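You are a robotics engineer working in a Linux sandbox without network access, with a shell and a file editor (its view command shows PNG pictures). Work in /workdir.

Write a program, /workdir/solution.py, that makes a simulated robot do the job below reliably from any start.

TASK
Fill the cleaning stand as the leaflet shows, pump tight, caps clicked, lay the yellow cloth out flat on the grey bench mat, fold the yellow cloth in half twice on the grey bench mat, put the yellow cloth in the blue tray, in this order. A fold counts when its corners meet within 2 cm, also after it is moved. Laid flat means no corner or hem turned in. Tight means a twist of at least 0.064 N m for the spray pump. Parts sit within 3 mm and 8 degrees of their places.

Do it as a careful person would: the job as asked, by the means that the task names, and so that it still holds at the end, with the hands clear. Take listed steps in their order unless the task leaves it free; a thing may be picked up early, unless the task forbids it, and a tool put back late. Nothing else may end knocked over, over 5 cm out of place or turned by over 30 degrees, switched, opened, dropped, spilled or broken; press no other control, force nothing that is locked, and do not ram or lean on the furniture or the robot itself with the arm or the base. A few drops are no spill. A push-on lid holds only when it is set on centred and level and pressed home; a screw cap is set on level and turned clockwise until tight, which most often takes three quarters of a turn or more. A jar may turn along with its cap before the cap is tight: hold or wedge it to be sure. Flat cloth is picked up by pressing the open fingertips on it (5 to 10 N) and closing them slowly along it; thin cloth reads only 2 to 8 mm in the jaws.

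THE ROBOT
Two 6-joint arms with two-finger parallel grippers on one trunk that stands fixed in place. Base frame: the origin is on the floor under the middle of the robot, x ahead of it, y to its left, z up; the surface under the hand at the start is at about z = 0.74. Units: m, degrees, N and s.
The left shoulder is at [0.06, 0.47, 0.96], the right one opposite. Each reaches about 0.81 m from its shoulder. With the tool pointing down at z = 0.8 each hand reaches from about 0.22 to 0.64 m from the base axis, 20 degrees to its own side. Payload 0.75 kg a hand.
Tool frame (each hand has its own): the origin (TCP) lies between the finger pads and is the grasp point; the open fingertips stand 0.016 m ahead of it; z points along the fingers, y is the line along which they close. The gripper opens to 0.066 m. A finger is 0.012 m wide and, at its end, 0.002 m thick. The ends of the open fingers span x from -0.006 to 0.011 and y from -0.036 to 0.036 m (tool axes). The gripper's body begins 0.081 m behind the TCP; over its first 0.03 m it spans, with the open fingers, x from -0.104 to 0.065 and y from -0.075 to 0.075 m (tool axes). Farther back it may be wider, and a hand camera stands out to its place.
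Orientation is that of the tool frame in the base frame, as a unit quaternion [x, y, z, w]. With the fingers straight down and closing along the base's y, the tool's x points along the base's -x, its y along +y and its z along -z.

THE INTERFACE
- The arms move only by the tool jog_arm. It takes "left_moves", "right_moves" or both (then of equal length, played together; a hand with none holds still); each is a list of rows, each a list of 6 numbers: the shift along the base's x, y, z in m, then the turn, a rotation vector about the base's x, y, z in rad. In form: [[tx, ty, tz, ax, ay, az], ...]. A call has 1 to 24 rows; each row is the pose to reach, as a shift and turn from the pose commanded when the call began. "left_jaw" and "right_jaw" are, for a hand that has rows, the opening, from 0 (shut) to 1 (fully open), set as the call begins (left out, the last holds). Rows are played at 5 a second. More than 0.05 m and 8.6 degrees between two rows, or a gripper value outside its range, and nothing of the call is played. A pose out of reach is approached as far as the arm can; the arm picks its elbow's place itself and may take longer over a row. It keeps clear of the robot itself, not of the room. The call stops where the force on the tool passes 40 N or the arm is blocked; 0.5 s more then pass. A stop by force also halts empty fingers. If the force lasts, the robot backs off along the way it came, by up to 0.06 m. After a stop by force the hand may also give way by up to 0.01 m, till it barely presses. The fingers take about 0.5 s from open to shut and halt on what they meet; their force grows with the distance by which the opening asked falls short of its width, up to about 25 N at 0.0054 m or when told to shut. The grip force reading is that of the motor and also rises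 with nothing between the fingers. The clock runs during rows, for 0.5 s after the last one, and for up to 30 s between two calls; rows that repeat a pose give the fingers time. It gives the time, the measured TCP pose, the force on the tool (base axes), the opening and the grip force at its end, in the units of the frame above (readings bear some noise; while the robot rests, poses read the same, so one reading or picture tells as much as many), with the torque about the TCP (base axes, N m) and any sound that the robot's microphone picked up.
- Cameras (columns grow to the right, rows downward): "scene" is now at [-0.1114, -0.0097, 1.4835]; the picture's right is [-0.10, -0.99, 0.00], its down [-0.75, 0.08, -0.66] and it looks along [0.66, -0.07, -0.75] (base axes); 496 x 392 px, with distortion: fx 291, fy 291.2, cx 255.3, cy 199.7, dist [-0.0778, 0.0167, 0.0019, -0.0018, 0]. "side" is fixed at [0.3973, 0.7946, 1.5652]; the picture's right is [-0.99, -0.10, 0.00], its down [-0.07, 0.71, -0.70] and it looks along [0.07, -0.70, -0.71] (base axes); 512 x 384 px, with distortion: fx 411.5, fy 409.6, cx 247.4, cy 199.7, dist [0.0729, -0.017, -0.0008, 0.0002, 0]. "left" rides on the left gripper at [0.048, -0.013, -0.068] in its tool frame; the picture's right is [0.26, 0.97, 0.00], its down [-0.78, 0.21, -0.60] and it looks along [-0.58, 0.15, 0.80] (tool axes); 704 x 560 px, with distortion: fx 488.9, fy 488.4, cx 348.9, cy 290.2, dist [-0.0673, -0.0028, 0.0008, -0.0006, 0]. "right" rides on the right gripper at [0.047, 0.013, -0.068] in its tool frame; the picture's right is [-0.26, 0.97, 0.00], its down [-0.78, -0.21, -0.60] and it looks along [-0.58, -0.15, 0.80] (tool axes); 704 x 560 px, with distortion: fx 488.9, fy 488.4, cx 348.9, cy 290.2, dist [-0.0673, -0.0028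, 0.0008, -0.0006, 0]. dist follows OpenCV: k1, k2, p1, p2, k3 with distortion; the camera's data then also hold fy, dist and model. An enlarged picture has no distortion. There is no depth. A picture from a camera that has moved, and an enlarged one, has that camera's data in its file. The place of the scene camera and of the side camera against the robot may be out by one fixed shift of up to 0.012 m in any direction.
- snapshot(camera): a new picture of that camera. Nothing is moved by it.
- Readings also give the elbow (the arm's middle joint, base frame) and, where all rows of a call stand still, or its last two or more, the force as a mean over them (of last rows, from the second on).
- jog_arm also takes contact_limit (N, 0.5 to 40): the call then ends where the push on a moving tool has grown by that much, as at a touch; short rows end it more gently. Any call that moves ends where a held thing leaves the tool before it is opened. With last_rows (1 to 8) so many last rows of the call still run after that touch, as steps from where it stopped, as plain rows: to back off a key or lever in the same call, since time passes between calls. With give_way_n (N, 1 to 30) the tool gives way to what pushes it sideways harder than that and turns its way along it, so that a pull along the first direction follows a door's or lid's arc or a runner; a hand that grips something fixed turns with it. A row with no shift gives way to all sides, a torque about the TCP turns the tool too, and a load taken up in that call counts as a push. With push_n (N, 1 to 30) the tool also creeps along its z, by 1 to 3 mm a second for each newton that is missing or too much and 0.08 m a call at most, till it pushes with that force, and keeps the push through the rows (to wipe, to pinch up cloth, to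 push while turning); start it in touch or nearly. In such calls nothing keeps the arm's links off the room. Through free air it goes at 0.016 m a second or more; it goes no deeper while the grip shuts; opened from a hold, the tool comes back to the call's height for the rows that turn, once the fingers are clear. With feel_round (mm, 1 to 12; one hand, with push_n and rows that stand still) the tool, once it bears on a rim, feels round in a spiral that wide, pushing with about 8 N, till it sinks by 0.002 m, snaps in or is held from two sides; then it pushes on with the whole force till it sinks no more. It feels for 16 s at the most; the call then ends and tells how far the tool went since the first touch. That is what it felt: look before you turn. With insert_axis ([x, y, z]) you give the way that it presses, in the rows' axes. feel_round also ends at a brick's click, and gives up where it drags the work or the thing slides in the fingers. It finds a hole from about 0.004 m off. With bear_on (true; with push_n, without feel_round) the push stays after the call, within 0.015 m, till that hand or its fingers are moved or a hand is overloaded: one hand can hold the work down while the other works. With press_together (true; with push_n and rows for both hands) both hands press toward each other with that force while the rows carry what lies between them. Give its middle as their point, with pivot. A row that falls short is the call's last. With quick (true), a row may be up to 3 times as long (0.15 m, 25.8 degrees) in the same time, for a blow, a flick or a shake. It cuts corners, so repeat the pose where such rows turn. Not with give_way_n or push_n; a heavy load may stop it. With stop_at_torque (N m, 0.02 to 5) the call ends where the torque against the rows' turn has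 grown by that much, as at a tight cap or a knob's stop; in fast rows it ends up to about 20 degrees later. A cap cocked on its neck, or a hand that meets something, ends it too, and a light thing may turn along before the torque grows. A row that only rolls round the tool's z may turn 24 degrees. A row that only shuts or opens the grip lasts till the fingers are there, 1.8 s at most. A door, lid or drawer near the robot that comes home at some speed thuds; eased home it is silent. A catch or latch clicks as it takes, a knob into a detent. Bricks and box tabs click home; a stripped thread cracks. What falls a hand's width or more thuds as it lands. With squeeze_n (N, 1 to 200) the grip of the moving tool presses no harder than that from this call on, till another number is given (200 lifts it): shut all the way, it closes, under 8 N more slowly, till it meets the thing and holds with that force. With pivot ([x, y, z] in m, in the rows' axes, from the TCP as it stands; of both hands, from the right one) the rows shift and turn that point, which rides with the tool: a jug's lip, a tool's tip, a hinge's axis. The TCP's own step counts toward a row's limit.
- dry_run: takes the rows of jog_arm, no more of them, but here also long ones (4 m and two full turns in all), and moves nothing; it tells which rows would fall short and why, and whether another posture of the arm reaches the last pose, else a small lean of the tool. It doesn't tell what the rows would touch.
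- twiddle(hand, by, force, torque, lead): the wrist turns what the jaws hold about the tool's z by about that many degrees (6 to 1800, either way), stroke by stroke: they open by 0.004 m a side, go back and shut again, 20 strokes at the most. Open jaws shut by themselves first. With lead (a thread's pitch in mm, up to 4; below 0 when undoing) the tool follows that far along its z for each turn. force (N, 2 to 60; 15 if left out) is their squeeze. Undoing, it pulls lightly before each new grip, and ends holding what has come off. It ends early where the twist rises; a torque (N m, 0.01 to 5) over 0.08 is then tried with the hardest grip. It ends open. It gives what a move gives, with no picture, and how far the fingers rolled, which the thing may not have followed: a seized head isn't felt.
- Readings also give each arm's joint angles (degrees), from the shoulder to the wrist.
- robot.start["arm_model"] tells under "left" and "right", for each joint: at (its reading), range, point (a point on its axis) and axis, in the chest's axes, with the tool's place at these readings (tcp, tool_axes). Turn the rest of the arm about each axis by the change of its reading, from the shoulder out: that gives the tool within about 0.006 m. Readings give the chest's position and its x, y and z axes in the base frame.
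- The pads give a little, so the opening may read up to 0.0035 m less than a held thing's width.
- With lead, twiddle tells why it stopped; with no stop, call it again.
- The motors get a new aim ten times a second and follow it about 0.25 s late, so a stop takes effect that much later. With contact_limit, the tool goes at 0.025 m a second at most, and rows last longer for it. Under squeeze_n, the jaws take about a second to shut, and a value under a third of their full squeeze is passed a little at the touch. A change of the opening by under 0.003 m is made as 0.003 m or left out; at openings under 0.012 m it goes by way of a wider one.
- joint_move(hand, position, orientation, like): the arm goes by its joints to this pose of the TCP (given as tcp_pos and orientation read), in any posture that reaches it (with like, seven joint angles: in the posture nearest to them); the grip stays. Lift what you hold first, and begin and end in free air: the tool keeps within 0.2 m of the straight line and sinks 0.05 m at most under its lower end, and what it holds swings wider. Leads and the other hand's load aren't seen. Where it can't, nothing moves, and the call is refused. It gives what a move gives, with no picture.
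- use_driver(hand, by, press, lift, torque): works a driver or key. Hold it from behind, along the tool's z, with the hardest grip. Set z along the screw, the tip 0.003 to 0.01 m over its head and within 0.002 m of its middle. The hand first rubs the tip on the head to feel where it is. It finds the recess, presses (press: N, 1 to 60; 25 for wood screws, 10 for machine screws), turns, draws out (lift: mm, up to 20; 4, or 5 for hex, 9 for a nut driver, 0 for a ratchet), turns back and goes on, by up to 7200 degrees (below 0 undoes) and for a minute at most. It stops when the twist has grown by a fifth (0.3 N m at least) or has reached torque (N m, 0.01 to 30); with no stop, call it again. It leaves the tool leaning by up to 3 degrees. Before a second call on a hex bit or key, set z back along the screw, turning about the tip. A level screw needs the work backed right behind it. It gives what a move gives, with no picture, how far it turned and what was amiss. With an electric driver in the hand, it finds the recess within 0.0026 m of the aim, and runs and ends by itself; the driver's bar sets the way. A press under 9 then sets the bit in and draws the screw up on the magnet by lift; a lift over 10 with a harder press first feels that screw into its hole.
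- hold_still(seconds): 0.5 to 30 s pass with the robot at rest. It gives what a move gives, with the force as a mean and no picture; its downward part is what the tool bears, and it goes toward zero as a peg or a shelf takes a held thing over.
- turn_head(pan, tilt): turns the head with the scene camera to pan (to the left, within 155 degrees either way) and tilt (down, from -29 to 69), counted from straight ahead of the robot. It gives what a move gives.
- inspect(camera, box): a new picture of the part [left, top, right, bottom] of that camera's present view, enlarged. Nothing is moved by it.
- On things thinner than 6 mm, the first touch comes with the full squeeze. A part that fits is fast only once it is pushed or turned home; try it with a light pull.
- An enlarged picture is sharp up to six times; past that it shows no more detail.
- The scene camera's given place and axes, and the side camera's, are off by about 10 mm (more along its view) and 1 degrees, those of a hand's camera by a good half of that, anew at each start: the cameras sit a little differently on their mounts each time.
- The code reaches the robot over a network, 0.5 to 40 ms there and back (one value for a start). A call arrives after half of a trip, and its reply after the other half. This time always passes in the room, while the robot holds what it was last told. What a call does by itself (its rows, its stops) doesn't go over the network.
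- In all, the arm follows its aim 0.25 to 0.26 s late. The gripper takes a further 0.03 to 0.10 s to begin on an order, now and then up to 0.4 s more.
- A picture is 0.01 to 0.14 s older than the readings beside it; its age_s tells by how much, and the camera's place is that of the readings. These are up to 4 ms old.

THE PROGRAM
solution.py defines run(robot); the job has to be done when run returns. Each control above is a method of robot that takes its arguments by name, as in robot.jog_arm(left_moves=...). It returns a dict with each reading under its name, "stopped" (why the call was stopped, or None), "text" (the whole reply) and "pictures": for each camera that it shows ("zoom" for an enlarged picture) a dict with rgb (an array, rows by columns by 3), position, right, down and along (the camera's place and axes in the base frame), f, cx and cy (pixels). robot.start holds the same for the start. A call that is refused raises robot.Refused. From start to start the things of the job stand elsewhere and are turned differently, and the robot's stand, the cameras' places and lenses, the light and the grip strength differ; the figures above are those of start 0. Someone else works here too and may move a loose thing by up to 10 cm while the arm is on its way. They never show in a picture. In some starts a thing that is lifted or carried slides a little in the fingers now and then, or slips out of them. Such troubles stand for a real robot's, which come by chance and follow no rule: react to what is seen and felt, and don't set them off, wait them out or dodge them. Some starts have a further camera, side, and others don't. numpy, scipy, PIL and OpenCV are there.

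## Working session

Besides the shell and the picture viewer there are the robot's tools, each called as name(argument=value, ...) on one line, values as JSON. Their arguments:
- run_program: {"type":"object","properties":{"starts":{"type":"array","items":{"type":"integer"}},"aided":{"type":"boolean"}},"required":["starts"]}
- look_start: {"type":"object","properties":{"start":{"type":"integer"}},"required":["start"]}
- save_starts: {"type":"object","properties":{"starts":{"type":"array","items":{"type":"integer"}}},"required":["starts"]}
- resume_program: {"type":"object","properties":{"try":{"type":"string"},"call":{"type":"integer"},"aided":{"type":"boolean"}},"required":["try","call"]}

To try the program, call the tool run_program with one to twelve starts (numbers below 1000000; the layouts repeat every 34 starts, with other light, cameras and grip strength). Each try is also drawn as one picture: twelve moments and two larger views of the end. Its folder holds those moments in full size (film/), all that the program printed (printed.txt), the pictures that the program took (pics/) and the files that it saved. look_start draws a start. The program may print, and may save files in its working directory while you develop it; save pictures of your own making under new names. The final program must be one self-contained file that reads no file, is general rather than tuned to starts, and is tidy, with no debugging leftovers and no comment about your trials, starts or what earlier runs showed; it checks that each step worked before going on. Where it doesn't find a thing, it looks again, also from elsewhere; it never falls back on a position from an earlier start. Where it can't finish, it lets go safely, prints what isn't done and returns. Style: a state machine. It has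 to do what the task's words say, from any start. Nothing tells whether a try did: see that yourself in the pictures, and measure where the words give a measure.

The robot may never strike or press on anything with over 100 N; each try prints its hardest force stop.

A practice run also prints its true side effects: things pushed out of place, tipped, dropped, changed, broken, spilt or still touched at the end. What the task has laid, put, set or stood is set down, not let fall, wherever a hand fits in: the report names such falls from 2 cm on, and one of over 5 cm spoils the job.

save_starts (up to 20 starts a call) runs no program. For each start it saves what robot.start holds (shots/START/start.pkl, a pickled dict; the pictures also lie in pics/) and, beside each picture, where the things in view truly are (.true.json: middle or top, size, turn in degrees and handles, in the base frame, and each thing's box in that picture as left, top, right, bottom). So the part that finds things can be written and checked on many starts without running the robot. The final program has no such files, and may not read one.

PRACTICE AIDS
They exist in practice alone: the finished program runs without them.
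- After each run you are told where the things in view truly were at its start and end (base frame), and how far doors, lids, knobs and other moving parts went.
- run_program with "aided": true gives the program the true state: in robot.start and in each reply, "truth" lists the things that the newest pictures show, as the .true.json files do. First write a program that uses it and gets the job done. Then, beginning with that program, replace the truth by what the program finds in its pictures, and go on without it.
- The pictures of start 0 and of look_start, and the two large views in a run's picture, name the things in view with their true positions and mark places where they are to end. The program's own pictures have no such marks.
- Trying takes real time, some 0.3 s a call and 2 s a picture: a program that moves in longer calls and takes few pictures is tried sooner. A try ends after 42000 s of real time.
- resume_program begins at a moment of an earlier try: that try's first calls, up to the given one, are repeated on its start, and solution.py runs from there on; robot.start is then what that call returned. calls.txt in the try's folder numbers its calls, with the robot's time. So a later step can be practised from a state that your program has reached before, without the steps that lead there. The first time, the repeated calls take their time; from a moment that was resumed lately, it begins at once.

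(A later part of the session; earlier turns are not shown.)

```bash
cd /workdir; cat parts/p85_cloth.py
```

```text
# ---------------------------------------------------------------- holding the cloth

TIP = Pose(FINGERTIP, np.eye(3))
PEEK = Pose([0.028, 0, -0.09], np.eye(3))
# How far a hand with the cloth in it may lean outward from its shoulder and sideways, the least first.
LEANS = sorted(itertools.product(np.arange(-24, 77, 4) * DEG, np.arange(-32, 33, 8) * DEG),
               key=lambda lean: np.hypot(lean[0], 1.5 * lean[1]))
SIDE = {"left": 1, "right": -1}
AHEAD, LEFT = np.eye(3)[:2]
LEAST_GAP, GOOD_GAP = 0.036, 0.06  # between the two arms
PINCH_STEP = {1: 0.003, 2: 0.013, 4: 0.015}  # by how much the finger on so many layers stands higher than the one beside them


def cheapest(planner, options):
    """The plan, without its cost, for the best of the options; the planner raises Trouble where it finds none."""
    plans = []
    for option in options:
        with suppress(Trouble):
            plans.append(planner(*option))
    if not plans:
        raise Trouble("the cloth is out of reach")
    return min(plans, key=lambda plan: plan[0])[1:]


def gap_between(points, others):
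    return min(cKDTree(points).query(others, distance_upper_bound=GOOD_GAP)[0].min(), GOOD_GAP)


def patch(corner, first, second):
    """Points all over the parallelogram that two sides span from a corner."""
    shares = np.linspace(0, 1, 16)
    return (corner + shares[:, None, None] * first + shares[:, None] * second).reshape(-1, 3)


class Pinch:
    """A hold on a hem: one fingertip starts just outside it, the other one a bite inside."""

    def __init__(self, hem, inward, bite, layers=1, gap=0.008):
        self.inward, self.layers, self.opening, self.step = inward, layers, bite + gap, PINCH_STEP[layers]
        self.spot = at_height(hem + inward * (bite - self.opening / 2), TABLE)
        self.tool, self.yaw, self.pinned = None, 0.0, None
        self.flap, self.beside = bite, 0.0

    def tool_at(self, yaw, tilt):
        """The tool with its open fingertips on the table, the outer one lower by the cloth's thickness."""
        R = tool_down(yaw, tilt)
        R = turn(np.cross(self.closing(R), UP) * self.step / self.opening) @ R
        return Pose(at_height(self.spot - R @ FINGERTIP, TABLE + fingertip_drop(R, self.opening)), R)

    def closing(self, R):
        """The way from the outer finger to the inner one."""
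        return R[:, 1] * np.sign(R[:, 1] @ self.inward)

    def leaning(self, lean):
        """The tool's axes with its body that far over the cloth."""
        return turn(np.cross(UP, self.inward) * (self.step / self.opening + lean)) @ self.tool.R

    def shift(self, shift):
        self.spot, self.tool = self.spot + at_height(shift, 0), self.tool.shifted(at_height(shift, 0))


class Holder(Mover):
    """Takes hold of the cloth, carries it and lets it go."""

    def __init__(self, bench):
        super().__init__(bench)
        self.holding = []

    def look(self, layers=1):
        """The cloth's whole outline, with the hands out of the way."""
        self.park()
        rough = Outline(self.cell.view("scene"))
        view = self.cell.view("scene", rough.points, 0.04)
        self.bench.mark_cloth([view])
        return Outline(view, layers)

    def tip(self, hand):
        return self.cell.arms[hand].pose * TIP

    def arms_gap(self, poses, width):
        """How far the arms keep from each other, truly or as the robot reckons it from its readings."""
        if len(poses) < 2:
            return np.inf
        read = {hand: forward(hand, self.cell.calibration.joints_for(hand, poses[hand])) for hand in HANDS}
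        return min(gap_between(*(arm_skin(hand, both[hand], width) for hand in HANDS)) for both in (poses, read))

    def closing_room(self, tool, opening):
        """How far the line along which the fingertips close keeps from the things."""
        return self.bench.room(tool.world(FINGERTIP + np.outer(np.linspace(-0.5, 0.5, 9) * opening, LEFT)), ["cloth"]).min()

    def ways_to(self, hand, pinch, most_skew, end):
        """Costs, yaws and tool poses for a pinch, the plainest first; end is a place and a turn for the wrist to get to."""
        ways = [(abs(tilt) + abs(skew) * 45 / max(most_skew, 45), bearing(pinch.inward) + (skew + flip) * DEG, tilt * DEG)
                for skew in range(-most_skew, most_skew + 1, 15) for flip in (-90, 90) for tilt in range(-30, 46, 5)]
        for cost, yaw, tilt in sorted(ways):
            tool = pinch.tool_at(yaw, tilt)
            if (all(within_reach(hand, pose, 20 * DEG) for pose in (tool, tool * PEEK))
                    and self.closing_room(tool, pinch.opening) > 0.012):
                first = inverse(hand, tool)[5]
                last = inverse(hand, Pose(end[0], tool_down(yaw + end[1])))[5] if end else first
                if not end or abs(last) < 150 * DEG and abs(last - first) < np.pi:
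                    room = self.bench.arm_room(hand, tool, pinch.opening, ["cloth"])
                    if room > 0.001 and self.bench.arm_room(hand, tool * PEEK, JAW_SPAN, ["cloth"]) > 0.008:
                        yield cost + posture_cost(hand, tool) + abs(last) / DEG / 10 + 15 * (room < 0.005), yaw, tool

    def plan_pinches(self, pinches, most_skew, ends=None):
        """Give the pinches the best tool poses that go together; returns what they cost."""
        ways = [[(*way, arm_skin(hand, way[2], pinch.opening)) for way in itertools.islice(
            self.ways_to(hand, pinch, most_skew, ends and ends[hand]), 8 if len(pinches) == 1 else 60)]
            for hand, pinch in pinches.items()]
        best = np.inf, None
        for choice in sorted(itertools.product(*ways), key=lambda choice: sum(way[0] for way in choice)):
            cost = sum(way[0] for way in choice)
            if cost < best[0] and (len(choice) == 1 or gap_between(choice[0][3], choice[1][3]) > LEAST_GAP):
                gap = min(self.arms_gap({hand: way[2] * back for hand, way in zip(pinches, choice)}, width)
                          for back, width in ((UNTURNED, 0.045), (PEEK, JAW_SPAN)))
                cost += 1.5 * max(GOOD_GAP - gap, 0) / MM
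                best = (cost, choice) if gap > LEAST_GAP and cost < best[0] else best
        if not best[1]:
            raise Trouble("the cloth is out of reach")
        for pinch, way in zip(pinches.values(), best[1]):
            pinch.yaw, pinch.tool = way[1:3]
        return best[0]

    def held_at(self, hand, tip, R):
        """The tool with its fingertips there that leans least from R, within reach and clear of the things."""
        outward = unit(at_height(tip - SHOULDER[hand], 0))
        for out, aside in LEANS:
            pose = Pose(tip, turn(np.cross(outward, UP) * out + outward * aside) @ R) * TIP.inverse()
            roll, pitch = inverse(hand, pose)[3:5]
            if (within_reach(hand, pose, 22 * DEG) and abs(roll) < 70 * DEG and 23 * DEG < pitch < 116 * DEG
                    and self.bench.arm_room(hand, pose, 0.025, ["cloth"]) > 0.003):
                return pose
        raise Trouble(f"the {hand} hand cannot hold the cloth where it has to")

    def shifted_hold(self, hand, shift):
        """The tool with its fingertips shifted from where they are, or as near to that as the arm gets."""
        tip = self.tip(hand).shifted(shift)
        try:
            return self.held_at(hand, tip.p, tip.R)
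        except Trouble:
            return pulled_in(hand, tip * TIP.inverse())

    def posed(self, pinches, tips, turning=0.0, lean=None):
        """Tool poses that have the pinched spots at these places, turned by that much; two hands lean apart.

        The hands are upright; with a lean over the cloth, they keep the sideways lean of the pinch instead.
        """
        middle = np.mean(list(tips.values()), 0)
        axes = {hand: tool_down(pinch.yaw) if lean is None else pinch.leaning(lean) for hand, pinch in pinches.items()}
        for apart in (12, 24, 36) if lean is None else (0, 8, 16):
            poses = {hand: self.held_at(hand, tips[hand], turn(np.cross(unit(middle - tips[hand]), UP) * apart * DEG)
                                        @ rot_z(turning) @ R) for hand, R in axes.items()}
            if self.arms_gap(poses, 0.02) > LEAST_GAP:
                return poses
        raise Trouble("the hands would come too near each other")

    def sweep(self, waypoints, step=0.03):
        """Lead the fingertips straight from one set of tool poses to the next, and check that they keep the cloth."""
        if not waypoints:
            return
        arms = self.cell.arms
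        paths = {hand: [arms[hand].pose] for hand in waypoints[0]}
        for poses in waypoints:
            legs = {hand: (path[-1] * TIP, poses[hand] * TIP) for hand, path in paths.items()}
            shares = max((eased(start.offset_to(end), step) for start, end in legs.values()), key=len)
            for hand, (start, end) in legs.items():
                paths[hand] += [start.toward(end, share) * TIP.inverse() for share in shares]
        self.cell.follow({hand: path[1:] for hand, path in paths.items()})
        note("  swept", [(hand, (arms[hand].pose.p - path[-1].p) * 1e3, arms[hand].width) for hand, path in paths.items()])
        if any(arms[hand].width < 0.0008 for hand in self.holding):
            raise Trouble("the cloth has slipped out of the fingers")

    def peek(self, pinches):
        """Go above the pinches with open fingers; returns the outline that each hand's camera sees."""
        self.park(set(HANDS) - set(pinches))
        self.travel({hand: pinch.tool * PEEK for hand, pinch in pinches.items()}, JAW_SPAN)
        return {hand: Outline(self.cell.view(hand), pinch.layers) for hand, pinch in pinches.items()}

    def take(self, pinches):
        """Press the open fingertips on the cloth, close them along it and lift it a little."""
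        cell, arms = self.cell, self.cell.arms
        if min(self.closing_room(pinch.tool, pinch.opening) for pinch in pinches.values()) < 0.008:
            raise Trouble("the fingers would catch more than the cloth")
        above = {z: {hand: pinch.tool.shifted(UP * z * MM) for hand, pinch in pinches.items()} for z in (70, 35, 20, 1)}
        cell.move_both(above[70], 0.03, {hand: pinch.opening for hand, pinch in pinches.items()}, squeeze_n=200)
        self.sweep([above[20]], 0.02)
        self.sweep([above[1]], 0.008)
        self.press_down(pinches)
        for hand, pinch in pinches.items():
            pinch.pinned = self.tip(hand).p + pinch.closing(arms[hand].pose.R) * arms[hand].width / 2
        self.holding = list(pinches)
        self.close_slowly(pinches)
        note("  pinched", [(hand, (arms[hand].pose.p - pinches[hand].tool.p) * 1e3, arms[hand].width) for hand in pinches])
        self.sweep([above[35]], 0.015)
        for hand in pinches:
            if not arms[hand].anchored:
                cell.anchor(hand, arms[hand].pose.shifted(UP * 0.015))
        probe("taken")

    def press_down(self, pinches):
        """Push harder, a few newtons at a time, till the fingertips are down and sink no more."""
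        arms, pressing = self.cell.arms, list(pinches)
        for _ in range(4):
            before = {hand: arms[hand].pose.p[2] for hand in pressing}
            self.cell.play({hand: [arms[hand].aim + arms[hand].pushing(-UP * 4)] for hand in pressing})
            note("  press", [(hand, (arms[hand].pose.p - pinches[hand].tool.p) * 1e3, arms[hand].force) for hand in pressing])
            pressing = [hand for hand in pressing if arms[hand].force[2] < 12
                        and not before[hand] - 0.0015 < arms[hand].pose.p[2] < pinches[hand].tool.p[2] + 0.002]
            if not pressing:
                break

    def close_slowly(self, pinches):
        for share in (0.65, 0.3, 0):
            self.cell.grip({hand: pinch.opening * share for hand, pinch in pinches.items()}, 1 if share else 2)

    def let_go(self, outward=np.zeros(3)):
        """Open the fingers, ease them off the held hem that way, and open them wide before they rise."""
        hands, self.holding = self.holding, []
        for wider, shift in ((0.024, outward * 0.006 + UP * 0.014), (0.022, UP * 0.055)):
            self.cell.grip({hand: self.cell.arms[hand].width + wider for hand in hands}, 2, squeeze_n=200)
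            self.sweep([{hand: self.shifted_hold(hand, shift) for hand in hands}], 0.02)

    def put_down(self):
        """Lower whatever is held of the cloth, and let go of it."""
        hands, self.holding = [hand for hand in self.holding if self.cell.arms[hand].width > 0.0008], []
        if hands:
            self.sweep([{hand: self.shifted_hold(hand, UP * (TABLE + 0.03 - self.tip(hand).p[2])) for hand in hands}])
            self.holding = hands
            self.let_go()


# ---------------------------------------------------------------- spreading the cloth

BITE, BESIDE = 0.035, 0.016
HANGING, HALF_HEM = CLOTH_SIDE - BITE, 0.13
# The way of a single held corner, from the work place: high enough for the cloth to hang free, then down to its near left.
TRAIL = np.array([[0.15, 0, 0.42], [0.24, -0.12, 0.4], [0.18, -0.05, 0.27], [0.035, 0.125, 0.014]])


def turning_to_square(left, right):
    """How far two corners have to be turned to lie side by side."""
    return wrap(np.pi / 2 - bearing(left.place - right.place))


def laying_line(start, end, hanging):
    """Distances along the table and heights through which a hanging cloth is laid down taut, with a drag at first."""
    slack = max(start - end - hanging - 0.02, 0)
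    return [(start, hanging + 0.002), (start - 0.028, hanging - 0.01), (start - slack - 0.06, hanging - 0.04),
            (end + 0.06, 0.06), (end, 0.014)]


class Spreader(Holder):
    """Gets the cloth flat by hanging it from two corners, or by drawing one corner out."""

    def __init__(self, bench):
        super().__init__(bench)
        self.chance = np.random.default_rng(0)
        self.area_when_hung, self.last_held, self.setbacks = 0.0, [], 0

    def near_edge(self):
        """How near to the robot the cloth may lie on the mat."""
        return max(self.bench.mat_point(0.008, 0)[0], PLATFORM_EDGE[0] + 0.085)

    def crowding(self, points):
        """How much the things crowd a cloth that covers these points."""
        return sum(max(0, 1 - thing.distance(points + UP * 0.01).min() / 0.04) ** 2 for thing in self.bench.others())

    def work_place(self):
        """The middle of the near hem, for a cloth that lies clear of the things and near to both hands."""
        square = patch(-LEFT * CLOTH_SIDE / 2, AHEAD * CLOTH_SIDE, LEFT * CLOTH_SIDE)
        near, tray = self.near_edge(), self.bench.things["tray"].pose.p
        places = [np.array([near + x, tray[1] + y, TABLE]) for x in (0, 0.01) for y in np.arange(0.24, 0.42, 0.005)]
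        return min(places, key=lambda place: self.crowding(square + place) + abs(place[1]) - place[0])

    def choices(self, outline, place, stuck):
        """The corners and pairs of corners by which to take the cloth, each with its worth."""
< truncated lines 278-356 >
...       for share, z in ((0, 0.12), (0.3, 0.2), (0.65, 0.27), (1, HANGING + 0.055)):
            middle, half = start + (place + AHEAD * 0.15 - start) * share + UP * z, (gap + (0.19 - gap) * share) / 2
            tips = {hand: middle + rot_z(turning * share) @ along * SIDE[hand] * half for hand in HANDS}
            waypoints.append(self.posed(pinches, tips, turning * share))
        self.plan_lay(pinches, place, HALF_HEM, turning)
        return pinches, waypoints

    def level_with(self, pinches, place, half, turning, ahead, z):
        """Tool poses for a hem that hangs square to the work place."""
        return self.posed(pinches, {hand: place + [ahead, SIDE[hand] * half, z] for hand in HANDS}, turning)

    def plan_lay(self, pinches, place, half, turning):
        """The way on which the hanging cloth is laid down toward the robot, from as far ahead as there is room."""
        for ahead in np.arange(0.36, 0.265, -0.005):
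            swept = patch(place + [0.26, -CLOTH_SIDE / 2, 0.01], AHEAD * (ahead - 0.26), LEFT * CLOTH_SIDE)
            if ahead < 0.285 or self.bench.room(swept, ["cloth", "tray"]).min() > 0.006:
                spots = [(ahead, HANGING + 0.03)] + laying_line(ahead, min(BITE, ahead - 0.28), HANGING)
                with suppress(Trouble):
                    return [self.level_with(pinches, place, half, turning, *spot) for spot in spots]
        raise Trouble("there is no room to lay the cloth out")

    def half_gap(self):
        return length(self.tip("left").p - self.tip("right").p) / 2

    def pull_taut(self, pinches, place, turning):
        """Take the hands apart till the cloth holds them back; returns whether it did within one side's length."""
        lags = []
        for half in np.arange(0.103, CLOTH_SIDE / 2 + 0.005, 0.007):
            self.sweep([self.level_with(pinches, place, half, turning, 0.15, HANGING + 0.055)])
            lags.append(half - self.half_gap())
            note("  stretch", half * 2e3, self.half_gap() * 2e3)
            if lags[-1] > min(min(lags) + 0.003, 0.006):
                return True
        return False

    def lay_out(self, pinches, place, turning):
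        """Pull the held hem taut and lay the cloth down; corners that prove to be opposite are not laid side by side."""
        taut = self.pull_taut(pinches, place, turning)
        probe("hang")
        if not taut:
            self.cell.grip({"left": 0.04}, 2)
            self.holding = ["right"]
            self.park(["left"])
            self.sweep([self.posed({"right": pinches["right"]}, {"right": tip}, turning) for tip in place + TRAIL])
            return
        try:
            waypoints = self.plan_lay(pinches, place, self.half_gap() - 0.001, turning)
        except Trouble:
            waypoints = self.plan_lay(pinches, place, HALF_HEM, turning)
        note("  lay from", (waypoints[0]["left"] * TIP).p[0] - place[0])
        self.sweep(waypoints[:1], 0.025)
        self.cell.grip(dict.fromkeys(HANDS, 0), 3)
        self.sweep(waypoints[1:], 0.015)
        probe("laid")


# ---------------------------------------------------------------- folding the cloth and putting it away

# For a fold of so many layers: the bite, how far from the corner it is taken, and how far outside the hem the finger starts.
FOLD_PINCH = {1: (BITE, BESIDE, 0.008), 2: (0.048, 0.024, 0.005)}
FLAP_LOSS = {1: 0.0, 2: 0.002}  # by how much the hem lands short of where it was pinched
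LEVEL_RUN = {1: 0.028, 2: 0.005}  # the held side comes down at 45 degrees, and is drawn level for this last stretch
HIGHEST_HOLD, FLAP_LEAN, TWO_LAYERS = 0.145, 10 * DEG, 0.006
# The second fold takes more length from the outer layer than from the inner one. The first fold is made with its upper
# layer that far ahead, so that both ends of the strip share the difference.
LEAD = 0.007
STACK_BITE = 0.052


def folding_way(ends, layers):
    """The way in which the held side goes to meet these ends: to the right for the first fold, ahead for the second."""
    return np.cross(UP, unit(ends[1] - ends[0])) * (-1 if layers == 1 else 1)


class Folder(Spreader):
    """Folds the flat cloth corner to corner, and lays the folded cloth in the tray."""

    def __init__(self, bench):
        super().__init__(bench)
        self.open_sides = [-LEFT, AHEAD]

    def near_pinches(self, quad, layers, ends=None):
        """Pinches for both hands by the corners of the quad's near side."""
        along, (bite, beside, gap) = unit(quad[1] - quad[0]), FOLD_PINCH[layers]
        pinches = {hand: Pinch(corner + along * SIDE[hand] * beside, np.cross(UP, along), bite, layers, gap)
                   for hand, corner in zip(HANDS, quad)}
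        self.plan_pinches(pinches, 15, ends)
        return pinches

    def strip_places(self):
        """The corners of strips that the first fold may leave, pointing ahead, the handiest first."""
        places, near = [], self.near_edge()
        for y, skew in itertools.product(np.arange(-0.15, 0.05, 0.01), np.arange(-24, 1, 6) * DEG):
            ahead, left = heading(skew) * CLOTH_SIDE, heading(skew + np.pi / 2) * CLOTH_SIDE / 2
            corner = np.array([near + left[0] / 2, y, TABLE]) - left / 2
            cost = self.crowding(patch(corner - 0.25 * left, ahead, 1.3 * left)) + 4 * abs(y + 0.06) + 0.8 * abs(skew)
            places.append((cost, corner + np.array([left, 0 * left, ahead, ahead + left])))
        return [quad for _, quad in sorted(places, key=lambda place: place[0])]

    def half_lay(self, pinches, ends, turning):
        """The way on which a hanging cloth is laid down sideways to its middle, beginning with its hem at these ends."""
        along, half = unit(ends[1] - ends[0]), length(pinches["left"].spot - pinches["right"].spot) / 2
        line = ((-0.045, HANGING + 0.045), (-0.045, HANGING + 0.002), (-0.017, HANGING - 0.01), (0.045, HANGING - 0.04),
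                (0.15, 0.118))
        return [self.posed(pinches, {hand: ends.mean(0) + np.cross(UP, along) * back + UP * z - along * SIDE[hand] * half * 0.99
                                     for hand in HANDS}, turning) for back, z in line]

    def plan_first_fold(self, quad):
        """Pinches on the near hem, the way on which the far half is then laid down sideways, and where it ends."""
        for strip in self.strip_places()[:16]:
            ends, along = strip[1:3], unit(strip[2] - strip[1])
            turning = wrap(bearing(along) - bearing(quad[1] - quad[0]))
            with suppress(Trouble):
                self.plan_second_fold(strip)
                pinches = self.near_pinches(quad, 1, {hand: (end, turning) for hand, end in zip(HANDS, ends)})
                spots = np.array([pinch.spot for pinch in pinches.values()])
                half, above = (spots[0] - spots[1]) / 2, ends.mean(0) - np.cross(UP, along) * 0.045
                rise = [spots.mean(0) + AHEAD * x + UP * z for x, z in ((0.04, 0.13), (0.11, HANGING + 0.03))]
                stations = [(middle, 0) for middle in rise] + [
                    (at_height(rise[1] + (above - rise[1]) * share, TABLE + HANGING + 0.045), share) for share in (1 / 3, 2 / 3)]
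                waypoints = [self.posed(pinches, {hand: middle + rot_z(turning * share) @ half * SIDE[hand] * 0.99
                                                  for hand in HANDS}, turning * share) for middle, share in stations]
                return pinches, waypoints + self.half_lay(pinches, ends, turning), ends
        raise Trouble("there is no room to fold the cloth")

    def plan_second_fold(self, quad):
        """Pinches on the strip's near end, the way on which they draw it nearer, and where its far end then is."""
        pinches = self.near_pinches(quad, 2)
        spots, ahead = np.mean([pinch.spot for pinch in pinches.values()], 0), unit(quad[2:].mean(0) - quad[:2].mean(0))
        shift = ahead * min(0.01, self.near_edge() + 0.01 - spots[0])
        landed, lifted = (self.posed(pinches, {hand: pinch.spot + shift + ahead * x + UP * z for hand, pinch in pinches.items()},
                                     lean=lean) for x, z, lean in ((0.18, 0.02, FLAP_LEAN), (0, 0.12, -FLAP_LEAN)))
        return pinches, [lifted], quad[[3, 2]] + shift - ahead * 0.075

    def sight_corner(self, outline, pinch, place, inward):
        """The corner that a pinch belongs to, as the hand's camera sees it; the pinch is moved along with it."""
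        (seen,), hems = square_corners([outline], place[None], [inward], 0.025, 0.05)
        note("  corner", hems, (seen - place) * 1e3)
        if hems < 2:
            raise Trouble("the cloth is not where it was")
        pinch.shift(seen - place)
        return seen

    def sight_corners(self, corners, inwards, reach, layers, cameras):
        """Where corners of the part that lies on the table are, as far as these cameras see them."""
        outlines = []
        for camera in cameras:
            view = self.cell.view(camera, corners if camera == "scene" else None, 0.08)
            with suppress(Trouble):
                outlines.append(Outline(view, layers))
        seen, hems = square_corners(outlines, corners, inwards, reach, 0.04)
        note("  ends", hems, (seen - corners)[:, :2] * 1e3)
        probe("ends", seen)
        return seen

    def take_corners(self, quad, pinches):
        """Take the near side, and note how far from its corners each hand holds it; returns the side's length."""
        along, inward = unit(quad[1] - quad[0]), pinches["left"].inward
        corners = [self.sight_corner(near, pinches[hand], corner, unit(inward + along * SIDE[hand]))
                   for (hand, near), corner in zip(self.peek(pinches).items(), quad)]
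        probe("corners", corners)
        self.take(pinches)
        for pinch, corner in zip(pinches.values(), corners):
            pinch.flap, pinch.beside = (pinch.pinned - corner) @ inward, (pinch.pinned - corner) @ along
        note("  flaps", {h: (p.flap * 1e3, p.beside * 1e3, self.cell.arms[h].width * 1e3) for h, p in pinches.items()})
        if pinches["right"].layers == 2 and self.cell.arms["right"].width < TWO_LAYERS:
            raise Trouble("the fingers have caught one layer only")
        return length(corners[1] - corners[0])

    def short_of(self, pinches, ends, back, drag):
        """Tool poses that far short of those from which the held corners drop onto the ends; higher after a drag."""
        layers, along = pinches["left"].layers, unit(ends[1] - ends[0])
        height = 0.021 + 2 * layers * LAYER + max(back + drag - LEVEL_RUN[layers], 0) * (back > 0)
        tips = {hand: at_height(end + along * (pinch.beside + LEAD * (layers == 1))
                                - folding_way(ends, layers) * (pinch.flap - FLAP_LOSS[layers] + back),
                                TABLE + min(height, HIGHEST_HOLD))
                for (hand, pinch), end in zip(pinches.items(), ends)}
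        turning = wrap(bearing(np.cross(UP, along)) - bearing(pinches["left"].inward))
        return self.posed(pinches, tips, turning, FLAP_LEAN if layers == 2 else None)

    def draw_over(self, pinches, ends, *backs, drag=0.0):
        self.sweep([self.short_of(pinches, ends, back, drag) for back in backs], 0.013)

    def land_sheet(self, pinches, ends):
        """Draw the held side over the lying half, sighting both of its corners on the way; returns them."""
        for reach, backs in ((0.07, [0.125]), (0.025, [0.08, 0.05, 0.028, 0.012, 0])):
            along, way = unit(ends[1] - ends[0]), folding_way(ends, 1)
            ends = self.sight_corners(ends, [unit(along - way), unit(-along - way)], reach, 1, ("scene", *HANDS))
            self.draw_over(pinches, ends, *backs)
        return ends

    def land_strip(self, pinches, ends, width):
        """Draw the held end over the lying half, and again where that has been dragged along; returns its ends.

        Only the right end has corners. Close above them, the right hand's camera alone can tell how far ahead they are.
        """
        way = pinches["right"].inward
        left = np.cross(UP, way)

        def sighted(reach, *cameras):
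            return self.sight_corners(ends[1:], [unit(left - way)], reach, 2, cameras)[0] - ends[1]

        ends, drag = np.array([ends[1] + left * width, ends[1]]), 0.0
        for reach, backs in ((0.07, [0.11]), (0.025, [0.08, 0.05, 0.028])):
            ends = ends + sighted(reach, "scene", "right")
            self.draw_over(pinches, ends, *backs)
        ends = ends + way * (sighted(0.02, "right") @ way)
        self.draw_over(pinches, ends, 0.012, 0)
        for _ in range(2):
            dragged = sighted(0.02, "right") @ way
            if dragged < 0.005:
                break
            ends, drag = ends + way * dragged, drag + dragged
            self.draw_over(pinches, ends, 0.04, 0.012, 0, drag=drag)
        return ends

    def fold(self, quad, pinches, waypoints, ends):
        """Take the near side along the waypoints, and lay it down so that the corners meet."""
        layers = pinches["left"].layers
        note("  FOLD", layers, ends)
        width = self.take_corners(quad, pinches)
        self.sweep(waypoints[:-4], 0.025)
        self.sweep(waypoints[-4:], 0.015)
        ends = self.land_sheet(pinches, ends) if layers == 1 else self.land_strip(pinches, ends, width)
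        probe("folded", (pinches, ends))
        self.open_sides[layers - 1] = folding_way(ends, layers)
        self.let_go(self.open_sides[layers - 1])
        probe("released")

    def stow(self, outline):
        """Lift the folded cloth by its four corners and lay it down along the tray's diagonal."""
        quad, tray = outline.quad(), self.bench.things["tray"].pose
        corner = quad[(quad @ sum(self.open_sides)).argmax()]
        inward, diagonal = unit(quad.mean(0) - corner), 2 * length(quad.mean(0) - corner)
        way = max((tray.R @ heading(angle * DEG) for angle in range(45, 360, 90)), key=lambda way: -way @ inward)
        turning = wrap(bearing(-way) - bearing(inward))
        pinch = Pinch(corner, inward, STACK_BITE, 4)
        pinches, hanging = {"right": pinch}, diagonal - STACK_BITE
        self.plan_pinches(pinches, 15, {"right": (tray.p, turning)})
        waypoints = [self.posed(pinches, {"right": pinch.spot + inward * 0.03 + UP * (hanging + 0.05)})]
        line = [(0.125, hanging + 0.04)] + laying_line(0.125, STACK_BITE - 0.01 - diagonal / 2, hanging)
        waypoints += [self.posed(pinches, {"right": tray.p - way * back + UP * (z + 0.016)}, turning) for back, z in line]
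        self.sight_corner(self.peek(pinches)["right"], pinch, corner, inward)
        self.take(pinches)
        self.sweep(waypoints[:1], 0.015)
        probe("stack up")
        self.sweep(waypoints[1:2], 0.02)
        self.sweep(waypoints[2:], 0.012)
        probe("stack down")
        self.let_go(way)
        probe("released")
        self.open_sides = [rot_z(turning) @ side for side in self.open_sides]
```

```bash
cd /workdir; sed -n 272,360p parts/p85_cloth.py
```

```text
        near, tray = self.near_edge(), self.bench.things["tray"].pose.p
        places = [np.array([near + x, tray[1] + y, TABLE]) for x in (0, 0.01) for y in np.arange(0.24, 0.42, 0.005)]
        return min(places, key=lambda place: self.crowding(square + place) + abs(place[1]) - place[0])

    def choices(self, outline, place, stuck):
        """The corners and pairs of corners by which to take the cloth, each with its worth."""
        def trust(corner):
            spent = self.setbacks and any(length(at_height(corner.place - spot, 0)) < 0.07 for spot in self.last_held)
            return (0.1 + 0.9 * corner.quality) * (0.35 if spent else 1)

        options = [(0.001, (Corner(outline.points, outline.shown, index),)) for index in range(0, len(outline.points), 20)]
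        for corner in outline.corners:
            pull = at_height(place + LEFT * 0.13 - corner.place, 0)
            gain = ramp(length(pull), 0.03, 0.1) * (1 - 0.5 * unit(pull) @ corner.inward) / 1.5
            gain *= ramp(outline.area / CLOTH_SIDE ** 2, 0.85, 0.65)
            options.append((trust(corner) * (1 + corner.sharpness if stuck else 0.25 * gain + 0.01), (corner,)))
        for pair in itertools.permutations(outline.corners, 2):
            if 0.12 < length(pair[0].place - pair[1].place) < 0.33:
                run = min(outline.run_between(*pair), outline.run_between(*pair[::-1]))
                ease = 1 - 0.15 * abs(turning_to_square(*pair)) - (pair[0].place[0] + pair[1].place[0]) / 2 + place[0]
                options.append((trust(pair[0]) * trust(pair[1]) * ease * (0.1 + np.exp(-((run - CLOTH_SIDE) / 0.07) ** 2)), pair))
        return options

    def open_up(self, outline, boldness):
        """Do the likeliest thing to get the cloth flat; with more boldness, unlikelier things get their turn.

        Corners by which the cloth has hung in vain are trusted less; a cloth that stays small is stuck in itself.
        """
        self.setbacks = self.setbacks + 1 if outline.area < 1.06 * self.area_when_hung else 0
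        stuck = self.setbacks > 0 and outline.area / CLOTH_SIDE ** 2 < (0.62 if self.setbacks < 3 else 0.88)
        self.area_when_hung = 0.0
        place = self.work_place()
        options = [(worth * np.exp(boldness * self.chance.normal()), corners)
                   for worth, corners in self.choices(outline, place, stuck)]
        for worth, corners in sorted(options, key=lambda option: -option[0]):
            try:
                pinches, waypoints = (self.plan_hang(place, *corners) if len(corners) == 2 else
                                      cheapest(self.plan_drag, [(hand, place, *corners, stuck) for hand in HANDS]))
            except Trouble:
                continue
            note("  ACTION", worth, [(c.place[:2], c.quality) for c in corners], "stuck", stuck)
            for (hand, near), corner in zip(self.peek(pinches).items(), corners):
                tip = corner.place + corner.inward * 0.006
                seen = near.height_on_ray(outline.view.pose.p, tip)
                if seen is None:
                    raise Trouble("the cloth is not where it was")
                pinches[hand].shift(seen - tip)
            self.take(pinches)
            self.sweep(waypoints)
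            if len(corners) == 2:
                self.lay_out(pinches, place, turning_to_square(*corners))
                self.area_when_hung = outline.area * (len(self.holding) == 2)
            self.last_held = [self.tip(hand).p - AHEAD * BITE for hand in self.holding]
            self.let_go(-AHEAD)
            return
        raise Trouble("no corner of the cloth is within reach")

    def plan_drag(self, hand, place, corner, stuck):
        """One hand draws a corner to the near left of the work place; a stuck cloth is hung and turned on the way."""
        goal, far = place + TRAIL[-1], place + TRAIL[1] if stuck else corner.place
        turning = wrap(bearing(far - goal) - bearing(corner.inward))
        turning = wrap(2 * turning + np.pi) / 2 if stuck else np.clip(turning, -70 * DEG, 70 * DEG)
        pinches = {hand: Pinch(corner.place, corner.inward, self.chance.uniform(0.02, 0.03) if stuck else 0.044)}
        cost, spot = self.plan_pinches(pinches, 15 if stuck else 90, {hand: (goal, turning)}), pinches[hand].spot
        if stuck:
            stations = zip([(spot + place + TRAIL[0]) / 2, *(place + TRAIL)], (0, 0.5, 1, 1, 1))
        else:
            rise = 0.03 + 0.12 * ramp(unit(goal - spot) @ corner.inward, 0, 0.7)
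            stations = [(spot + (goal - spot) * share + UP * z, share) for share, z in ((0.2, rise), (0.6, rise), (1, 0))]
        return cost, pinches, [self.posed(pinches, {hand: tip}, turning * share) for tip, share in stations]

    def plan_hang(self, place, *pair):
        """Both hands lift a corner each, and bring them side by side over the work place."""
        turning, along = turning_to_square(*pair), unit(pair[0].place - pair[1].place)
        if abs(turning) > 125 * DEG:
            raise Trouble("the arms would cross")
        pinches = {}
        for hand, corner in zip(HANDS, pair):
            hem = corner.edges[np.argmax(corner.edges @ along * -SIDE[hand])]
            inward = np.cross(hem, UP) * np.sign(np.cross(hem, UP) @ corner.inward)
            pinches[hand] = Pinch(corner.place + (corner.inward @ hem) * hem * BESIDE * 1.4, inward, BITE)
        self.plan_pinches(pinches, 90, {hand: (place + LEFT * SIDE[hand] * 0.135, turning) for hand in HANDS})
        start, gap = (pinches["left"].spot + pinches["right"].spot) / 2, length(pinches["left"].spot - pinches["right"].spot)
        waypoints = []
        for share, z in ((0, 0.12), (0.3, 0.2), (0.65, 0.27), (1, HANGING + 0.055)):
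            middle, half = start + (place + AHEAD * 0.15 - start) * share + UP * z, (gap + (0.19 - gap) * share) / 2
            tips = {hand: middle + rot_z(turning * share) @ along * SIDE[hand] * half for hand in HANDS}
            waypoints.append(self.posed(pinches, tips, turning * share))
        self.plan_lay(pinches, place, HALF_HEM, turning)
```

```bash
cd /workdir; cat parts/p80_outline.py parts/p90_job.py
```

```text
# ---------------------------------------------------------------- seeing the cloth

CLOTH_SIDE, LAYER = 0.30, 0.004
HEM_FOOT, LAYER_RISE = 0.002, 0.0058  # the height of the lowest hem's lower edge, and what each layer adds to the top
OUTLINE_STEP = 0.002


def cloth_mask(view):
    """The pixels of the largest yellow patch."""
    redness, blueness, bright = np.moveaxis(tones(view), -1, 0)
    yellow = (blueness < -0.4) & (redness > -0.15) & (redness < 0.1 - 0.22 * blueness) & (bright > -1.8)
    yellow = cv2.morphologyEx(yellow.astype(np.uint8), cv2.MORPH_OPEN, np.ones((3, 3)))
    count, labels, stats, _ = cv2.connectedComponentsWithStats(yellow)
    if count < 2 or stats[1:, cv2.CC_STAT_AREA].max() < 300:
        raise Trouble("the cloth is not in sight")
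    return ndimage.binary_fill_holes(labels == 1 + stats[1:, cv2.CC_STAT_AREA].argmax())


class Corner:
    """A corner of the cloth's outline: where it is, the ways along its two edges, and how like a sewn corner it is."""

    def __init__(self, points, shown, index):
        self.index, self.place = index, points[index]
        near, far = (points.take(index + np.array([steps, -steps]), 0, mode="wrap") for steps in (5, 22))
        self.edges = unit(far - near)
        self.inward = unit(np.cross(UP, self.edges[0] - self.edges[1]))
        tip_angle, angle = angle_between(*(near - self.place)), angle_between(*(far - self.place))
        self.quality = ramp(tip_angle, 140 * DEG, 100 * DEG) * ramp(angle, 135 * DEG, 100 * DEG)
        self.sharpness = ramp(angle, 80 * DEG, 50 * DEG)
        self.quality *= shown.take(index + np.arange(-10, 11), mode="wrap").all()


class Outline:
    """The cloth's outline, anticlockwise, as one picture shows it if the cloth lies so many layers high."""

    def __init__(self, view, layers=1):
        self.view, self.mask = view, cloth_mask(view)
        contours = cv2.findContours(self.mask.astype(np.uint8), cv2.RETR_EXTERNAL, cv2.CHAIN_APPROX_NONE)[0]
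        pixels = ndimage.gaussian_filter1d(max(contours, key=len)[:, 0].astype(float), 1.2, 0, mode="wrap")
        foot = view.on_level(pixels, TABLE + HEM_FOOT)
        pixels, foot = (own[::int(np.sign(area_of(foot)))] for own in (pixels, foot))
        slope = (outward_normals(foot, 6) * (foot - view.pose.p)).sum(1) / (view.pose.p[2] - TABLE)
        points = view.on_level(pixels, TABLE + HEM_FOOT + ramp(slope, -0.1, 0.1) * (layers * LAYER_RISE - HEM_FOOT))
        run = np.r_[0, np.cumsum(length(np.diff(points[:, :2], axis=0)))]
        self.points = np.array([np.interp(np.arange(0, run[-1], OUTLINE_STEP), run, axis) for axis in points.T]).T
        pixels, clear = view.project(self.points), ndimage.distance_transform_cdt(~view.hidden)
        self.shown = view.shows(pixels, 3) & ((view.pick(clear, pixels) * view.pixel_size(self.points) > 0.003) | ~view.hidden.any())
        self.points[:, 2] = TABLE + layers * LAYER
        self.layers, self.area, self.normals = layers, area_of(self.points), outward_normals(self.points, 3)
        bend = sum(self.bends(steps) for steps in (4, 8, 14)) / 3
        peaks = np.flatnonzero((bend == ndimage.maximum_filter1d(bend, 25, mode="wrap")) & (bend > 35 * DEG))
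        self.corners = [Corner(self.points, self.shown, index) for index in peaks]

    def bends(self, steps):
        """How far the outline turns left at each point, taken over so many steps either way."""
        before, after = self.points - np.roll(self.points, steps, 0), np.roll(self.points, -steps, 0) - self.points
        return np.arctan2(np.cross(before, after)[:, 2], (before * after).sum(1))

    def run_between(self, first, second):
        """The length of the outline from one corner on to the other."""
        return (second.index - first.index) % len(self.points) * OUTLINE_STEP

    def quad(self):
        """The four outermost points: near left, near right, far right, far left."""
        skew = cv2.minAreaRect(self.points[:, :2].astype(np.float32))[2]
        skew = ((skew + 45) % 90 - 45) * DEG
        return np.array([self.points[(self.points @ heading(skew + way * DEG)).argmax()] for way in (135, 225, 315, 45)])

    def hem_offset(self, corner, outward, along, reach, extent):
        """How far outside a corner its outermost hem runs, and how far along that way it first shows; or None."""
        off, run = (self.points - corner) @ outward, (self.points - corner) @ along
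        on_hem = self.shown & (self.normals @ outward > 0.85) & (np.abs(off) < reach) & (-reach < run) & (run < extent)
        first = run[on_hem].min(initial=extent)
        on_hem &= run < first + 0.01 + 0.01 * self.layers
        return (np.quantile(off[on_hem], 0.8), max(first, 0)) if on_hem.sum() >= 4 else None

    def height_on_ray(self, eye, point):
        """Where the ray from another eye to a point of the table first meets this picture's cloth, from below; or None."""
        ray = point + np.outer(np.arange(0, 0.07, 0.002), (eye - point) / (eye - point)[2])
        pixels = self.view.project(ray)
        meets = self.view.pick(self.mask, pixels) & self.view.shows(pixels)
        return ray[meets.argmax()] if meets.any() else None


def corner_near(outlines, place, inward, reach, least_quality=0.15):
    """Where the outlines have a corner that opens that way, within reach of the place; or None."""
    found = [corner.place for outline in outlines for corner in outline.corners
             if corner.quality > least_quality and length(corner.place - place) < reach and corner.inward @ inward > 0.8]
    return np.mean(found, 0) if found else None


def square_corners(outlines, guesses, inwards, reach, extent):
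    """Square corners where most outlines show their hems, and how many hems do; a pair of corners keeps its distance."""
    own, along = np.eye(len(guesses)), unit(guesses[-1] - guesses[0])[:2]
    ties = np.r_[np.kron(0.01 * own, np.eye(2)), np.kron(np.diff(own, axis=0), [0.4 * along, 0.08 * along[::-1] * [1, -1]])]
    corners, hems = guesses, []
    for span in (reach, min(reach, 0.012)):
        hems = []
        for k, outline, side in itertools.product(range(len(own)), outlines, (-1, 1)):
            outward, way = rot_z(side * 135 * DEG) @ inwards[k], rot_z(side * 45 * DEG) @ inwards[k]
            hem = outline.hem_offset(corners[k], outward, way, span, extent + span - 0.012)
            if hem:
                hems.append(np.r_[np.kron(own[k], outward[:2]), hem[0]] / (1 + hem[1] / 0.02))
        rows = np.array([*np.pad(ties, [(0, 0), (0, 1)]), *hems])
        shifts = least_squares(lambda x: rows @ np.r_[x, -1] / MM, np.zeros(2 * len(own)), loss="soft_l1", f_scale=1.5).x
        corners = corners + np.pad(shifts.reshape(-1, 2), [(0, 0), (0, 1)])
    return corners, len(hems)


def sides_of(quad):
    """The lengths of the near, right, far and left side."""
    return length(np.roll(quad, -1, 0) - quad)


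def area_of(points):
    """The area inside a closed line; below zero where it runs clockwise."""
    return np.cross(points, np.roll(points, -1, 0))[:, 2].sum() / 2


def outward_normals(points, steps):
    return unit(np.cross(np.roll(points, -steps, 0) - np.roll(points, steps, 0), UP))
# ---------------------------------------------------------------- the state machine

STEPS = [("mount", "spray bottle"), ("mount", "spray pump"), ("tighten", "spray pump"), ("mount", "blue cap"),
         ("click", "blue cap"), ("mount", "dust brush"), ("mount", "swab tube"), ("mount", "green cap"),
         ("click", "green cap"), ("mount", "dust blower")]
CLOTH_STEPS = ["lay the cloth out flat", "fold the cloth", "fold the cloth again", "put the cloth in the tray"]
MOST_TRIES = {"survey": 3, "mount": 11, "tighten": 14, "click": 3, "spread": 24, "fold": 10, "stow": 5, "recover": 40}


def folds_shown(outline):
    """How many neat folds the cloth has by its outline, or None if it has no neat shape."""
    quad = outline.quad()
    sides, fill = sides_of(quad), outline.area / area_of(quad)
    note("  SHAPE", sides * 1e3, length(quad[:2] - quad[2:]) * 1e3, "fill %.3f area %.3f" % (fill, outline.area / 0.09),
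         [round(c.quality, 1) for c in outline.corners])
    short, long = sides[::2], sides[1::2]
    square = all(corner_near([outline], point, unit(quad.mean(0) - point), 0.012, 0.5) is not None for point in quad)
    if square and outline.area > 0.93 * CLOTH_SIDE ** 2 and sides.min() > 0.281 and sides.max() < 0.32:
        return 0
    if fill > 0.9 and long.min() > 0.27 and long.max() < 0.325 and short.min() > 0.12 and short.max() < 0.175:
        return 1
    if fill > 0.88 and sides.min() > 0.115 and sides.max() < 0.185:
        return 2
    return None


class Job:
    """Each state does one thing, checks it and returns the next state; any trouble leads to recover."""

    def __init__(self, robot):
        self.cell = Cell(robot)
        self.bench = Bench(self.cell)
        self.fitter, self.folder = Fitter(self.bench), Folder(self.bench)
        self.tries, self.fastened = Counter(), set()
        self.name, self.transfer, self.outline = None, None, None
        self.searches, self.folds_made, self.cloth_done = 0, 0, 0
        self.resume = self.survey

    def run(self):
        state = self.survey
        while state:
            try:
                note("STATE", state.__name__, self.name)
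                state = state()
            except Exception as trouble:
                probe("error", trouble)
                note(f"Trouble in {state.__name__}: {trouble}.")
                state = self.recover if self.may_try("recover") else self.finish

    def may_try(self, action, name=None):
        self.tries[action, name] += 1
        return self.tries[action, name] <= MOST_TRIES[action]

    def is_done(self, action, name):
        return name in (self.bench.mounted if action == "mount" else self.fastened)

    def survey(self):
        if not self.may_try("survey"):
            return self.finish
        for hand in HANDS:
            self.cell.anchor(hand, PARKED[hand])
        self.bench.survey()
        probe("survey")
        self.resume = self.choose
        return self.choose

    def choose(self):
        """The first step at the stand that is still to be done and may still be tried."""
        self.fastened &= self.bench.mounted
        for action, name in STEPS:
            ready = self.bench.has_seat(name) if action == "mount" else name in self.bench.mounted
            if ready and not self.is_done(action, name) and self.may_try(action, name):
                self.name = name
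                return {"mount": self.fetch, "tighten": self.tighten, "click": self.click}[action]
        return self.review_stand

    def review_stand(self):
        """Go on to the cloth if, with the hands out of the way, all that was mounted still shows in its place."""
        mounted = set(self.bench.mounted)
        self.fitter.park()
        self.bench.refresh()
        if self.bench.mounted == mounted:
            self.resume = self.judge_cloth
        return self.resume

    def fetch(self):
        """Pick the part up; if that hand cannot mount it so, put it where it can be taken better."""
        fitter, bench = self.fitter, self.bench
        if self.name not in bench.things or self.tries["mount", self.name] % 4 == 0:
            return self.search
        fitter.planner.boldness = ramp(self.tries["mount", self.name], 2, 6)
        self.transfer, direct = fitter.plan(self.name)
        between = self.transfer.place.tool * self.transfer.grip.held
        fitter.pick(self.transfer)
        if direct:
            return self.mount
        fitter.set_down(self.transfer.place.tool, between)
        return self.choose

    def search(self):
        """Look for a missing part with the hands' cameras, over another stretch of the mat each time."""
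        self.fitter.park()
        self.bench.forget(self.name)
        self.searches += 1
        self.bench.refresh(self.bench.look_round(self.bench.mat_point(0.26, (0.65, 0.2, 0.45, 0.1)[self.searches % 4])))
        if self.name not in self.bench.things:
            raise Trouble(f"the {self.name} is not in sight")
        return self.choose

    def mount(self):
        fitter, name = self.fitter, self.name
        fitter.carry(self.transfer.place.tool.shifted(UP * (entry_of(name) + 0.025)))
        seat = fitter.insert(fitter.sight_seat, entry_of(name))
        fitter.let_go(self.transfer.grip.opening(0.009))
        fitter.check_mount(name, seat)
        probe("mounted", name)
        if name.endswith("cap") and "snap" in self.cell.heard:
            self.fastened.add(name)
        return self.choose

    def tighten(self):
        fitter = self.fitter
        stuck, down = fitter.tighten(), fitter.screwed_down()
        note("  screwed", stuck, down * 1e3)
        probe("mounted", self.name)
        if stuck and down > THREAD_TRAVEL:
            self.fastened.add(self.name)
        elif stuck:
            fitter.stuck = 1.0
        return self.choose

    def click(self):
        fitter, name = self.fitter, self.name
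        clicked = fitter.press_home(name)
        fitter.check_mount(name, self.bench.seat(name))
        probe("mounted", name)
        if clicked:
            self.fastened.add(name)
        return self.choose

    def judge_cloth(self):
        """Look how far the cloth has got; only folds that were made from the flat count."""
        self.outline = self.folder.look(2 ** self.folds_made)
        probe("judge")
        folds = folds_shown(self.outline)
        overhangs = not cell_values(self.bench.mat, self.outline.points + AHEAD * 0.012).all()
        if folds is None or folds > self.folds_made or folds == 0 and overhangs and self.tries["spread", None] < 10:
            self.cloth_done = self.folds_made = 0
            return self.spread if self.may_try("spread") else self.finish
        self.cloth_done = folds + 1
        if folds < 2:
            return self.fold if self.may_try("fold") else self.finish
        if np.abs(self.bench.things["tray"].pose.local(self.outline.points)[:, :2]).max() < 0.107:
            self.cloth_done = len(CLOTH_STEPS)
            return self.finish
        return self.stow if self.may_try("stow") else self.finish

    def spread(self):
        if self.bench.things["tray"].distance(self.outline.points).min() < 0.02:
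            self.bench.find_again("tray")
        self.folder.open_up(self.outline, boldness=min(0.15 * (self.tries["spread", None] - 1), 1.0))
        return self.judge_cloth

    def fold(self):
        """Make the next fold; a cloth that lies where it cannot be folded is laid out anew."""
        folder, quad = self.folder, self.outline.quad()
        try:
            plan = (folder.plan_first_fold if self.cloth_done == 1 else folder.plan_second_fold)(quad)
        except Trouble as trouble:
            note("  no plan", trouble)
            return self.spread
        self.folds_made = self.cloth_done
        folder.fold(quad, *plan)
        return self.judge_cloth

    def stow(self):
        self.bench.find_again("tray")
        self.folder.stow(self.outline)
        return self.judge_cloth

    def let_go_safely(self):
        self.folder.put_down()
        if self.fitter.load:
            self.fitter.put_back()
        for hand in HANDS:
            self.fitter.withdraw(hand)

    def recover(self):
        """Empty the hands, take them out of the way, and look where things are now."""
        self.let_go_safely()
        if self.resume == self.choose:
            self.bench.refresh()
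        return self.resume

    def finish(self):
        try:
            self.let_go_safely()
        except Trouble as trouble:
            note(f"The hands are not clear: {trouble}.")
        left = [f"{action} the {name}" for action, name in STEPS if not self.is_done(action, name)]
        left += CLOTH_STEPS[self.cloth_done:]
        note("Not done: " + ", ".join(left) + "." if left else "The job is done.")


def run(robot):
    Job(robot).run()
```

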